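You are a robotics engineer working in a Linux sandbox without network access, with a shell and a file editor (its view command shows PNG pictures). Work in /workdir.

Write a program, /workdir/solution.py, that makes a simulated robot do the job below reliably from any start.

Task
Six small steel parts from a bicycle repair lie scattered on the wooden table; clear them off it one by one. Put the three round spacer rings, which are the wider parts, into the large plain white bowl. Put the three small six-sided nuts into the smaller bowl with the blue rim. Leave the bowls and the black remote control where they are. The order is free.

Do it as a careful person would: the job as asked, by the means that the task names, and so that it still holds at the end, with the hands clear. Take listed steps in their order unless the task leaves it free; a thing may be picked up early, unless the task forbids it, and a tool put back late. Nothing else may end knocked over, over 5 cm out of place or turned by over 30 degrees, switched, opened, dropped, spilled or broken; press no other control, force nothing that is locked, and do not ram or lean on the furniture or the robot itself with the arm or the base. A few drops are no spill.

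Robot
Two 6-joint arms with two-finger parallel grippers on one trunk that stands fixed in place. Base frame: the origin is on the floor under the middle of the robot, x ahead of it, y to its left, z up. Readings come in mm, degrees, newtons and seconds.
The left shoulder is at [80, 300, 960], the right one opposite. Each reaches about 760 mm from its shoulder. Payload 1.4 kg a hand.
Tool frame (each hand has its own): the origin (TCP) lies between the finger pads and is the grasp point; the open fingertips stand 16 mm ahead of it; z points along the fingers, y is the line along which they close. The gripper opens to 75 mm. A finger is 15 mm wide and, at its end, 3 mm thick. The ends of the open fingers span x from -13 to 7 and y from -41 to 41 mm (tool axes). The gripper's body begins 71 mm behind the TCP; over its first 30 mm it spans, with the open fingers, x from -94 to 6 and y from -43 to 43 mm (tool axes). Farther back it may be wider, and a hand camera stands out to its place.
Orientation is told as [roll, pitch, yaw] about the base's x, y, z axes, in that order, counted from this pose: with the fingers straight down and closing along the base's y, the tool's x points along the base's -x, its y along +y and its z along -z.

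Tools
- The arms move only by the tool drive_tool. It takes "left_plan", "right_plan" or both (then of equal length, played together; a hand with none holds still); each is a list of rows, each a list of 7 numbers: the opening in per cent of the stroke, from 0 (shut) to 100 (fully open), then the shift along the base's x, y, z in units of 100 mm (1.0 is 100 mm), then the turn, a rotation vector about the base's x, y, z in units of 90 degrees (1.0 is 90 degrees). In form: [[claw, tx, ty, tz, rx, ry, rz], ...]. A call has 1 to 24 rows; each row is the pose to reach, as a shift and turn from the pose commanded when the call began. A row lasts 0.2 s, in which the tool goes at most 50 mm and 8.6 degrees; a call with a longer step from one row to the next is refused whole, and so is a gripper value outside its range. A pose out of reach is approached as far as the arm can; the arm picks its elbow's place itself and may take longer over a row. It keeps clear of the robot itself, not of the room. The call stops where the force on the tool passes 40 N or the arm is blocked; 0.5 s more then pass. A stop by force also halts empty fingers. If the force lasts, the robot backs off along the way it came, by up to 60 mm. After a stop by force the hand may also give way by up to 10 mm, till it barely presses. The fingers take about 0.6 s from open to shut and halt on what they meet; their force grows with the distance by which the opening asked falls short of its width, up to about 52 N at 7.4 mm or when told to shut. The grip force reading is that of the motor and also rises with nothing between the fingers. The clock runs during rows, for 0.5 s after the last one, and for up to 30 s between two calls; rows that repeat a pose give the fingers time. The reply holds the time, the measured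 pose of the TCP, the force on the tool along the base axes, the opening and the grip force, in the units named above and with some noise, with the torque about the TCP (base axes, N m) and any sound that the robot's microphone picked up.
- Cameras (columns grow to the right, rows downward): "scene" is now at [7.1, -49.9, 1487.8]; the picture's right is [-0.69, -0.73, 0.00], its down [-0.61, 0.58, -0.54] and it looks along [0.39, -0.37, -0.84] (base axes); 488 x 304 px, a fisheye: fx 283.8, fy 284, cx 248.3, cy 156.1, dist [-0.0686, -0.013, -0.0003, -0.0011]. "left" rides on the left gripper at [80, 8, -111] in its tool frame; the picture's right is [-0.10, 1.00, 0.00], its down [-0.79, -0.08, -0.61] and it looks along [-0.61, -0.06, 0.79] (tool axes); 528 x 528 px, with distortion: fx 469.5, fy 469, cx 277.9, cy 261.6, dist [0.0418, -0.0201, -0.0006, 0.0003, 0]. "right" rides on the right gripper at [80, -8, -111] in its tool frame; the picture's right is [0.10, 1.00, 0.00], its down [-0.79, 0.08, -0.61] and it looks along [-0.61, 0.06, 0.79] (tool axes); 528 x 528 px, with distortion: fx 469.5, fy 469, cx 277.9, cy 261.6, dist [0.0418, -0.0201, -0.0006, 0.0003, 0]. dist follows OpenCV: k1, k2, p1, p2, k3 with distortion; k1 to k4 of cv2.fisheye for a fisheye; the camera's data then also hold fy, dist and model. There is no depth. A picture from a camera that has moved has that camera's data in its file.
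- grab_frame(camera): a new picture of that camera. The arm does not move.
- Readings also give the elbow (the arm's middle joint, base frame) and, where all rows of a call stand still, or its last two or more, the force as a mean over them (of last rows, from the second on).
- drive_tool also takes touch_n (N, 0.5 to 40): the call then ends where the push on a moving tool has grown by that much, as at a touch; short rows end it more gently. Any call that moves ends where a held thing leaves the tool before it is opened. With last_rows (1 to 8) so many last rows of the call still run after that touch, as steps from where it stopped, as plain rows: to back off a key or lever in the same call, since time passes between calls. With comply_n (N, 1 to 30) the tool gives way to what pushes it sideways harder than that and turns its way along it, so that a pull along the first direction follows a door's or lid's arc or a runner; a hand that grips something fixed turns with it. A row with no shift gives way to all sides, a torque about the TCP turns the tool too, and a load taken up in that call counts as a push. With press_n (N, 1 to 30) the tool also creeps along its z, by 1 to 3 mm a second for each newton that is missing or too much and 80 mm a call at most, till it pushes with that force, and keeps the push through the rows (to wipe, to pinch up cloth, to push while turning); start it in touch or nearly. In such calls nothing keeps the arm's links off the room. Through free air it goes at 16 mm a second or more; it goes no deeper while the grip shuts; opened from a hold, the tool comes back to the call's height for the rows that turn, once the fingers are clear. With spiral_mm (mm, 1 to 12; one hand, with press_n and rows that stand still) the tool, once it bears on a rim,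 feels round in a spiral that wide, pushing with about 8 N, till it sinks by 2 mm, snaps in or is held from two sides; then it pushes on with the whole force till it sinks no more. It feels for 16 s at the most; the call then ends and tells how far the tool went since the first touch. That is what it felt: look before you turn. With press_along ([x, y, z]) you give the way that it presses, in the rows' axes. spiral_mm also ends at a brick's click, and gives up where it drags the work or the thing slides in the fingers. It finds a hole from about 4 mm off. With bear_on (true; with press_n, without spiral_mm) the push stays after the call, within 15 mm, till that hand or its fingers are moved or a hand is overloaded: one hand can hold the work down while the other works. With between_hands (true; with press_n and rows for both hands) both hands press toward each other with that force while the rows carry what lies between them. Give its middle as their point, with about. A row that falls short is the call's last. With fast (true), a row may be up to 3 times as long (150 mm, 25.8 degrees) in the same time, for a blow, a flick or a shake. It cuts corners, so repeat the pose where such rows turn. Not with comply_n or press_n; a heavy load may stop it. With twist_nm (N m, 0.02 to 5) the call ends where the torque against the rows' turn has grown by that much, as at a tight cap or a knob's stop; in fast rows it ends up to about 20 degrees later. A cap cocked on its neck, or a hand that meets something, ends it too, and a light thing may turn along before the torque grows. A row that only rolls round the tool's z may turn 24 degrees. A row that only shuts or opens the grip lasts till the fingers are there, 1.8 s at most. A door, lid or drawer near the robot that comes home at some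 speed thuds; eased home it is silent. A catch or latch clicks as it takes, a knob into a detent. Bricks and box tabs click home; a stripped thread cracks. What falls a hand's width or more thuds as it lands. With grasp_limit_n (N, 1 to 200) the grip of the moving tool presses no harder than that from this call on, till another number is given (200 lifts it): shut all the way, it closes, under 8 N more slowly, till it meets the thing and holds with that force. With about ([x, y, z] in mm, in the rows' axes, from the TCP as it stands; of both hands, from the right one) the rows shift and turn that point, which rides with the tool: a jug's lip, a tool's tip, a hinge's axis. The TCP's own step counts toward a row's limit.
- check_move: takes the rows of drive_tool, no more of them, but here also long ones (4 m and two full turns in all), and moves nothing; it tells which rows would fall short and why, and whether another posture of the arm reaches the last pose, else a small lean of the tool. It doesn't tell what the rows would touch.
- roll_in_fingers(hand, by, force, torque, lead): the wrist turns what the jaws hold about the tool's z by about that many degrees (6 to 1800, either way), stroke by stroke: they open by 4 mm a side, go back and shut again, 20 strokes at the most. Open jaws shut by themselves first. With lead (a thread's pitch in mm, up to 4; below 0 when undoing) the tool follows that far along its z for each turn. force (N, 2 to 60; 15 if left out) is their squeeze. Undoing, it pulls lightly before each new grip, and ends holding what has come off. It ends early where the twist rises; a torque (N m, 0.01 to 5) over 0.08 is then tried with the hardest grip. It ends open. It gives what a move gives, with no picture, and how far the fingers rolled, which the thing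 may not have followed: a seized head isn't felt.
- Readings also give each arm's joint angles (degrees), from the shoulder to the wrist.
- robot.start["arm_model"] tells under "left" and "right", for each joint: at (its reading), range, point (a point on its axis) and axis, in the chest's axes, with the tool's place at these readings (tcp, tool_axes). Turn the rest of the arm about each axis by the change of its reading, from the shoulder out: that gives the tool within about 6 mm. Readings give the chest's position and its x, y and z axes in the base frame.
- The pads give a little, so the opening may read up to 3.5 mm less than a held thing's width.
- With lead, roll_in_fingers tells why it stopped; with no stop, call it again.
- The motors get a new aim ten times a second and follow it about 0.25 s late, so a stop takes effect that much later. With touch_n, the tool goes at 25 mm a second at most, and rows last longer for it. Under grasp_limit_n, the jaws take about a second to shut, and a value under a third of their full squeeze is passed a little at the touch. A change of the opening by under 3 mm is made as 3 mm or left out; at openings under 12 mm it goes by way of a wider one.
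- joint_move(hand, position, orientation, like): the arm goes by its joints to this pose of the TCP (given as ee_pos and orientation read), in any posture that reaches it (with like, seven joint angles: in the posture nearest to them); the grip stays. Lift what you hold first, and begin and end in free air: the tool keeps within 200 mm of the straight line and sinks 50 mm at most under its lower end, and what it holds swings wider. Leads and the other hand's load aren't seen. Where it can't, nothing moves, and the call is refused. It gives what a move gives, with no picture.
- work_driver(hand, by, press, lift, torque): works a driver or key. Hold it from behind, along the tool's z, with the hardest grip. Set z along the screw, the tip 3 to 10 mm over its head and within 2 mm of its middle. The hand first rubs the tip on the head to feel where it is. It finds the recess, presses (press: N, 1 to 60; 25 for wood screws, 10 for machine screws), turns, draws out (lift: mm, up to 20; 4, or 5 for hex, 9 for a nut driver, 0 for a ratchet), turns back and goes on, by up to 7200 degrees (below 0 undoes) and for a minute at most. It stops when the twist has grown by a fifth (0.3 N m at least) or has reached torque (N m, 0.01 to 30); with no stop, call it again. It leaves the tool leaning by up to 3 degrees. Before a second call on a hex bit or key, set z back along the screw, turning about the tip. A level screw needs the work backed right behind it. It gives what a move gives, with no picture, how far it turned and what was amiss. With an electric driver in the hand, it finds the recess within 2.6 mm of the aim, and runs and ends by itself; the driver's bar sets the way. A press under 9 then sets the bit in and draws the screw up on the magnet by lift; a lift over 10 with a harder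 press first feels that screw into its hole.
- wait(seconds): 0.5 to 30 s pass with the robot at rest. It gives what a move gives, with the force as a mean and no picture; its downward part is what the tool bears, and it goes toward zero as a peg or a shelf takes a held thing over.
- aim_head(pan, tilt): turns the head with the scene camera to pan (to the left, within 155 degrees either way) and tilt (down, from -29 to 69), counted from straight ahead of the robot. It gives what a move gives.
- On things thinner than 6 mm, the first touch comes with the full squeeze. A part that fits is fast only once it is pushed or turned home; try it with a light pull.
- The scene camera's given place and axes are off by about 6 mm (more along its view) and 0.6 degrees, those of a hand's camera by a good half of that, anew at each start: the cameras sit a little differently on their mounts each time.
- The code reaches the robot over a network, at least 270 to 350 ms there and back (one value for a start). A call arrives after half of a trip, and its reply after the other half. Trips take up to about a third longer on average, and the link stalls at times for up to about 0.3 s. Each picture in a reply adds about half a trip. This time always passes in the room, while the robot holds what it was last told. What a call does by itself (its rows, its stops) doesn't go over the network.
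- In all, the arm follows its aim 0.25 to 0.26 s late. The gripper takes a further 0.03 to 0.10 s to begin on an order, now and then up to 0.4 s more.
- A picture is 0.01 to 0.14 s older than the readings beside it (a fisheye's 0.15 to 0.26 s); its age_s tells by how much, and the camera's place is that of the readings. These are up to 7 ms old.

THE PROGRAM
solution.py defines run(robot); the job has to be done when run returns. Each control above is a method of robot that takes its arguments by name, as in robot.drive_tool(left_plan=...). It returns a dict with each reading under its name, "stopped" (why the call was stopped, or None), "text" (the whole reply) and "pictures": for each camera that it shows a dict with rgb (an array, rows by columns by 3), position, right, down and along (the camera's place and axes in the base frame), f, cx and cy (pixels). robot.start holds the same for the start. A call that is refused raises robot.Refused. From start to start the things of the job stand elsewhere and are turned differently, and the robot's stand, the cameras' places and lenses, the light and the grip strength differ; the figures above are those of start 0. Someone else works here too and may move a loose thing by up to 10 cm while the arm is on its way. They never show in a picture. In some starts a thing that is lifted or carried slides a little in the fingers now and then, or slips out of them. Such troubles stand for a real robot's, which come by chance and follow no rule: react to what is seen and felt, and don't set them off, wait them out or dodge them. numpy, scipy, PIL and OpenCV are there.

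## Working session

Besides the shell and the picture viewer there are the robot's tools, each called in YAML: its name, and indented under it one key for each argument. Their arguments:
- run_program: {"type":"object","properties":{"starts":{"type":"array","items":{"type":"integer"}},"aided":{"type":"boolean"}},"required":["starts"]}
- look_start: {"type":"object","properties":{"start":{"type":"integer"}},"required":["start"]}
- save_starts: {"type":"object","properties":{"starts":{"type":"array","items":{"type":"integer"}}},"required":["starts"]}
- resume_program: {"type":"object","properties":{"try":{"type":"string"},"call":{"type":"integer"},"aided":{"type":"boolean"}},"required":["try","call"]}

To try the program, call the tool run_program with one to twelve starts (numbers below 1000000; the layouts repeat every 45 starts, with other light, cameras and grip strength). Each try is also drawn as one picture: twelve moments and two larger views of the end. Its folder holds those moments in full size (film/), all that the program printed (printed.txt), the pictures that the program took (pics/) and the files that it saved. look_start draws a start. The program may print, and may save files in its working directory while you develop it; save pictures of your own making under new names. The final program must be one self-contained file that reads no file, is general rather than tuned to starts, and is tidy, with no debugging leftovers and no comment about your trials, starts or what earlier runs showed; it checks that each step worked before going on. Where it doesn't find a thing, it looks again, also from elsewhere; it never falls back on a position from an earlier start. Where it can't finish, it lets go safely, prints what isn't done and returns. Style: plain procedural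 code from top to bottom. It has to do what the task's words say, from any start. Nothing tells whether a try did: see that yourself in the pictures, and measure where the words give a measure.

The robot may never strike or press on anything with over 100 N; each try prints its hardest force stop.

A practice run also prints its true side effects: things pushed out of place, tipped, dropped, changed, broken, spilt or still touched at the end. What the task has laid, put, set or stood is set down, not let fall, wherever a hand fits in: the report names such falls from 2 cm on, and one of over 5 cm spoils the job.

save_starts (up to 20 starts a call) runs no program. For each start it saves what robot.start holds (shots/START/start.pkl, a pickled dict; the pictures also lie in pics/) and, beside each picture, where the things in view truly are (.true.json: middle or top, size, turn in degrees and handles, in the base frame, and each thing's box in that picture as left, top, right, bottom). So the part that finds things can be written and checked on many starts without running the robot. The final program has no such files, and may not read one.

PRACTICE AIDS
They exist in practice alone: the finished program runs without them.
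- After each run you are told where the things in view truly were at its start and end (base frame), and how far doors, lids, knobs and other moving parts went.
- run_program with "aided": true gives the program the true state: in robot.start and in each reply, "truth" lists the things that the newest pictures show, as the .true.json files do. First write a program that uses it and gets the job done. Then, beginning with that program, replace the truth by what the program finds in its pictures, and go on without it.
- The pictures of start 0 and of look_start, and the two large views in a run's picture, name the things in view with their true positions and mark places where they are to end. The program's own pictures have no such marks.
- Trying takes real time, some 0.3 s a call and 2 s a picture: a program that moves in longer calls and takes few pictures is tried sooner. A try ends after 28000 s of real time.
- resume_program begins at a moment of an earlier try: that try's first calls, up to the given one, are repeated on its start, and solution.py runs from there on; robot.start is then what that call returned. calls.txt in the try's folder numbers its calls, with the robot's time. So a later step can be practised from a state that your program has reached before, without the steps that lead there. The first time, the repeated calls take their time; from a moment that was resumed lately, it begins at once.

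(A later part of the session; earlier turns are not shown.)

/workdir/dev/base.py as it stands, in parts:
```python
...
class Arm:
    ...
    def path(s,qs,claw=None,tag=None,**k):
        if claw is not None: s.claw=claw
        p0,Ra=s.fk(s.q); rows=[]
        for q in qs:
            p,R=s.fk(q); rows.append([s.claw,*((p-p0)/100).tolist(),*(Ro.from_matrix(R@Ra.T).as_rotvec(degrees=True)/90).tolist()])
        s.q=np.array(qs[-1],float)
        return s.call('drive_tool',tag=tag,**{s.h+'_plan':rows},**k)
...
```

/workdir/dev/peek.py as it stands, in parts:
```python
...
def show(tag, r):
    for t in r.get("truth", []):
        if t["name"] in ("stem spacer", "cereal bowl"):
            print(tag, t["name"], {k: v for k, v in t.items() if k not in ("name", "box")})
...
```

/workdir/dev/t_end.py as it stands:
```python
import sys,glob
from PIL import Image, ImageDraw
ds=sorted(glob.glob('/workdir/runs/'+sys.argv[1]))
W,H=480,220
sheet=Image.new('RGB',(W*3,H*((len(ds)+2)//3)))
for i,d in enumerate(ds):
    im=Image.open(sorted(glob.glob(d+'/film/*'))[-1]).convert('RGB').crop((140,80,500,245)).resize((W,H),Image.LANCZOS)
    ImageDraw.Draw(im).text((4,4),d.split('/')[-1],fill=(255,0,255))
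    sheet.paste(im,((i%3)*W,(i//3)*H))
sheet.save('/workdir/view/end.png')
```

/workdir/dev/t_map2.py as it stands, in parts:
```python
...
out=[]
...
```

View /workdir/view/end.png

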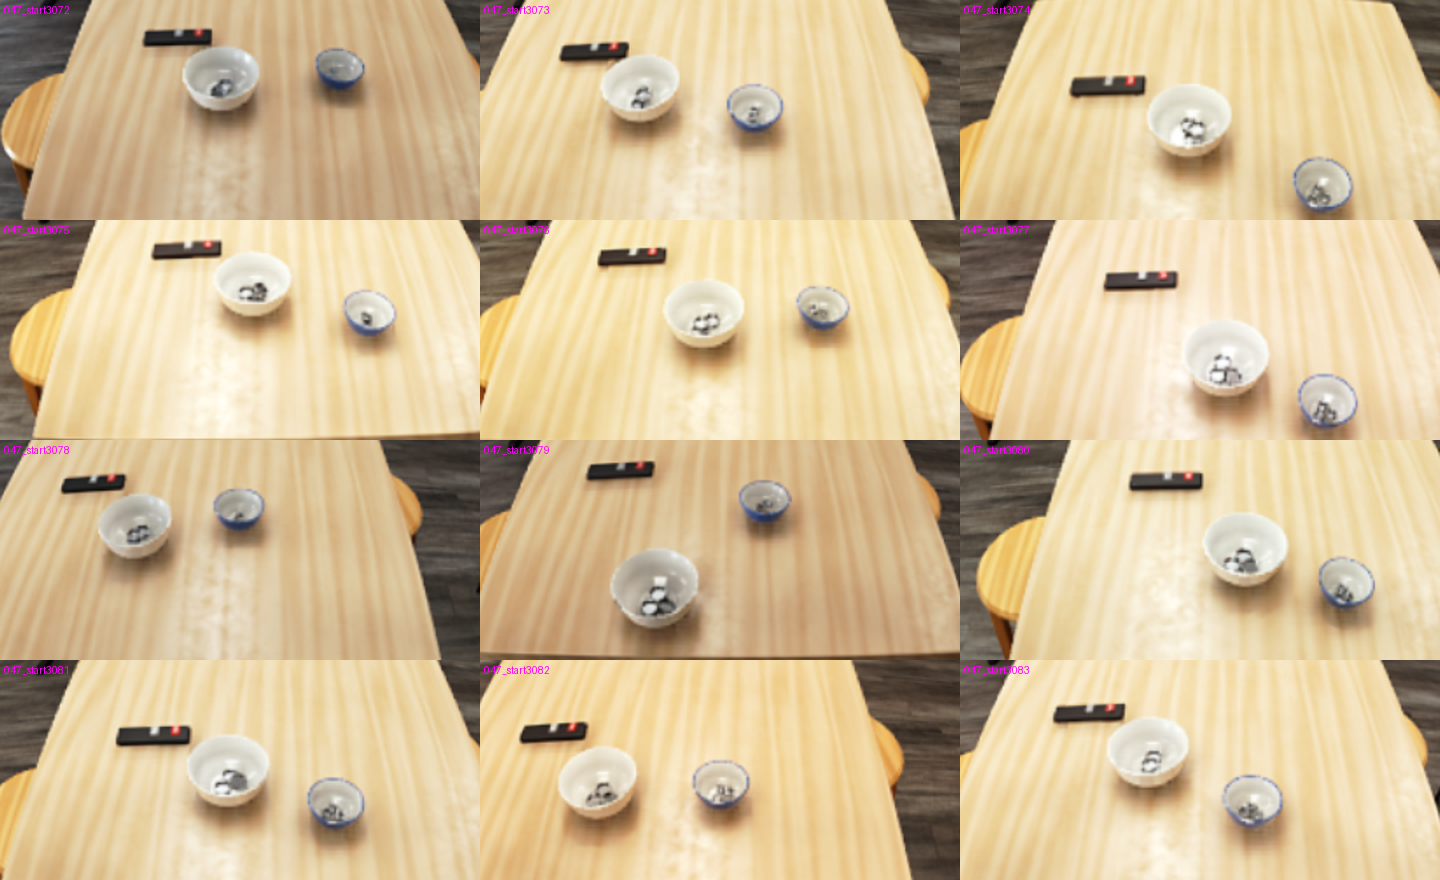

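View /workdir/view/bowls.png

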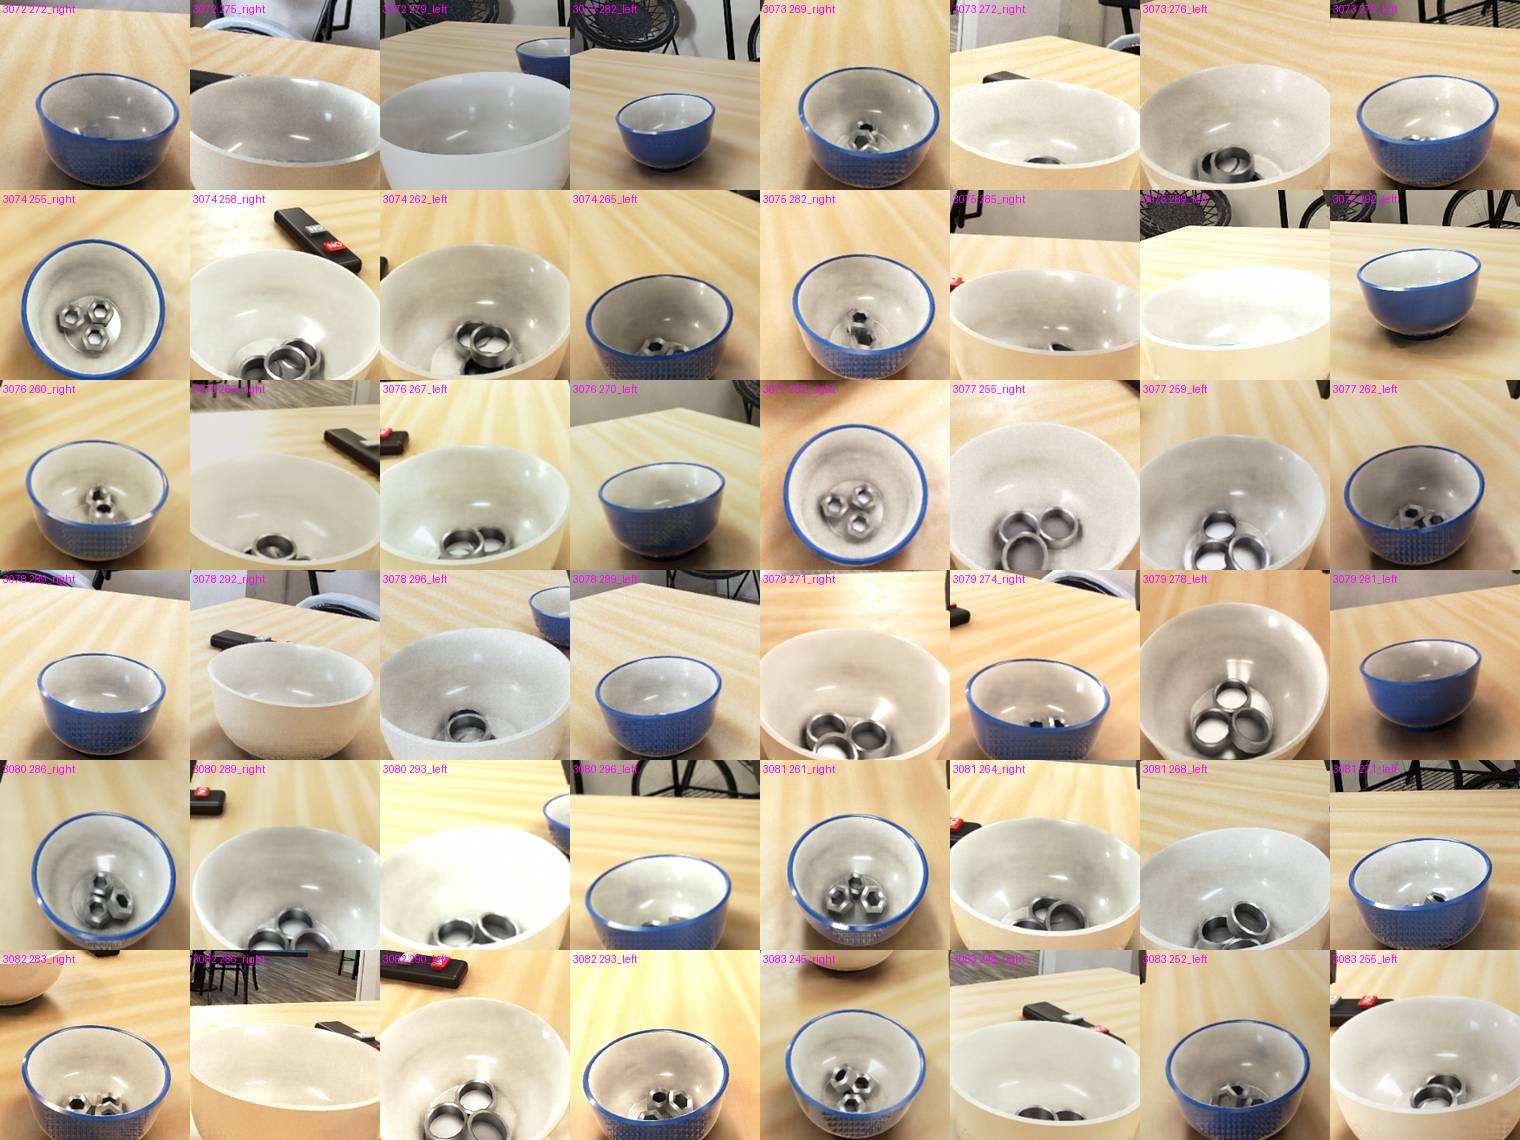

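```bash
cd /workdir; python3 dev/t_end.py "042_*"; cat > /tmp/x.py <<'E'
import glob,os
from PIL import Image, ImageDraw
R=['046_start3056','047_start3072','047_start3073','047_start3075','047_start3078','047_start3080','047_start3081']
S=170; sheet=Image.new('RGB',(S*7,S*3))
for i,r in enumerate(R):
    fs=sorted(glob.glob('runs/%s/pics/*.png'%r),key=lambda f:int(os.path.basename(f).split('_')[0]))
    k=[k for k,f in enumerate(fs) if 'scene' in f and not os.path.basename(f).startswith('000')][1]
    for j,f in enumerate(fs[k-3:k]):
        im=Image.open(f).convert('RGB').crop((90,0,470,380)).resize((S,S)); ImageDraw.Draw(im).text((3,3),r[-4:]+' '+os.path.basename(f)[:-4],fill=(255,0,255)); sheet.paste(im,(i*S,j*S))
    c=[l.split()[3][0] for l in open('runs/%s/calls.txt'%r)]; a=[n for n,x in enumerate(c) if x=='a'][1]; print(r,''.join(c[a-16:a+1]))
e=Image.open('view/end.png').resize((1190,727)); out=Image.new('RGB',(1190,727+S*3)); out.paste(sheet,(0,0)); out.paste(e,(0,S*3)); out.save('view/show.png')
E
python3 /tmp/x.py
```

```text
046_start3056 gddwdwdddjwgdwgda
047_start3072 gjjwgjjwgdwgdwgda
047_start3073 gjjwgjjwgjjwgjwga
047_start3075 dddwdwdddjwgdwgda
047_start3078 dwddddjwgdwgdwgda
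047_start3080 wdwdddjwgdwgdwgda
047_start3081 ddwgddwdwdddjjwga
```

View /workdir/view/show.png

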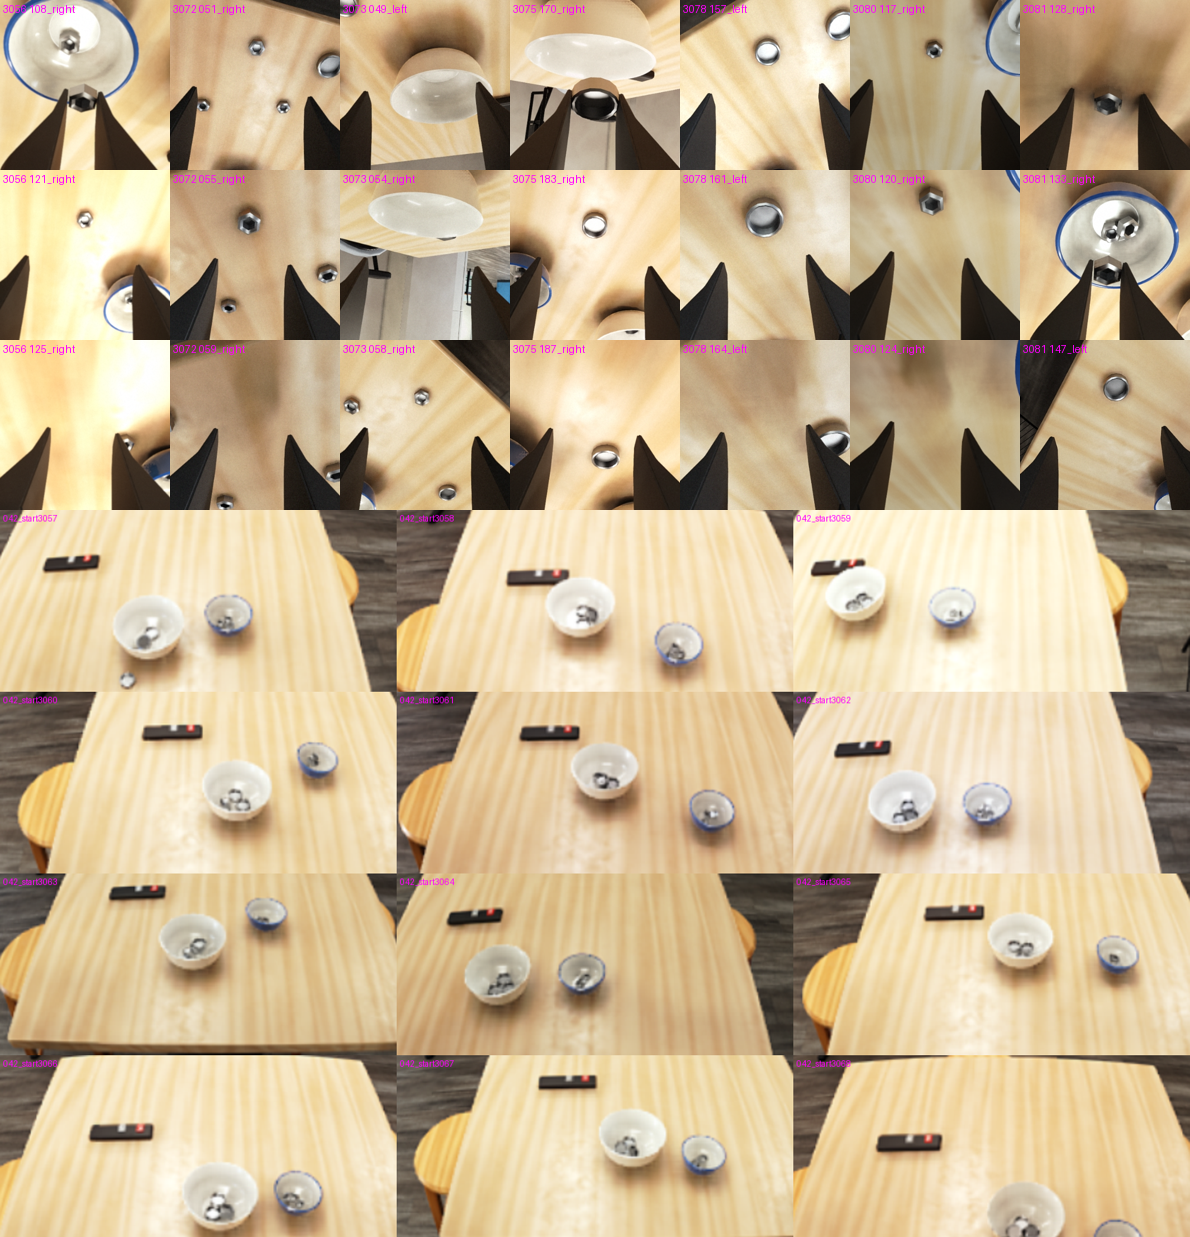

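```bash
cd /workdir && cmp solution.py dev/final_046.py && echo identical && python3 -c "import ast;ast.parse(open('solution.py').read());print('parses')" && wc -l solution.py && grep -nE "open\(|truth|pickle|imread|np\.load|imwrite" solution.py; echo checked
```

```text
identical
parses
1170 solution.py
checked
```

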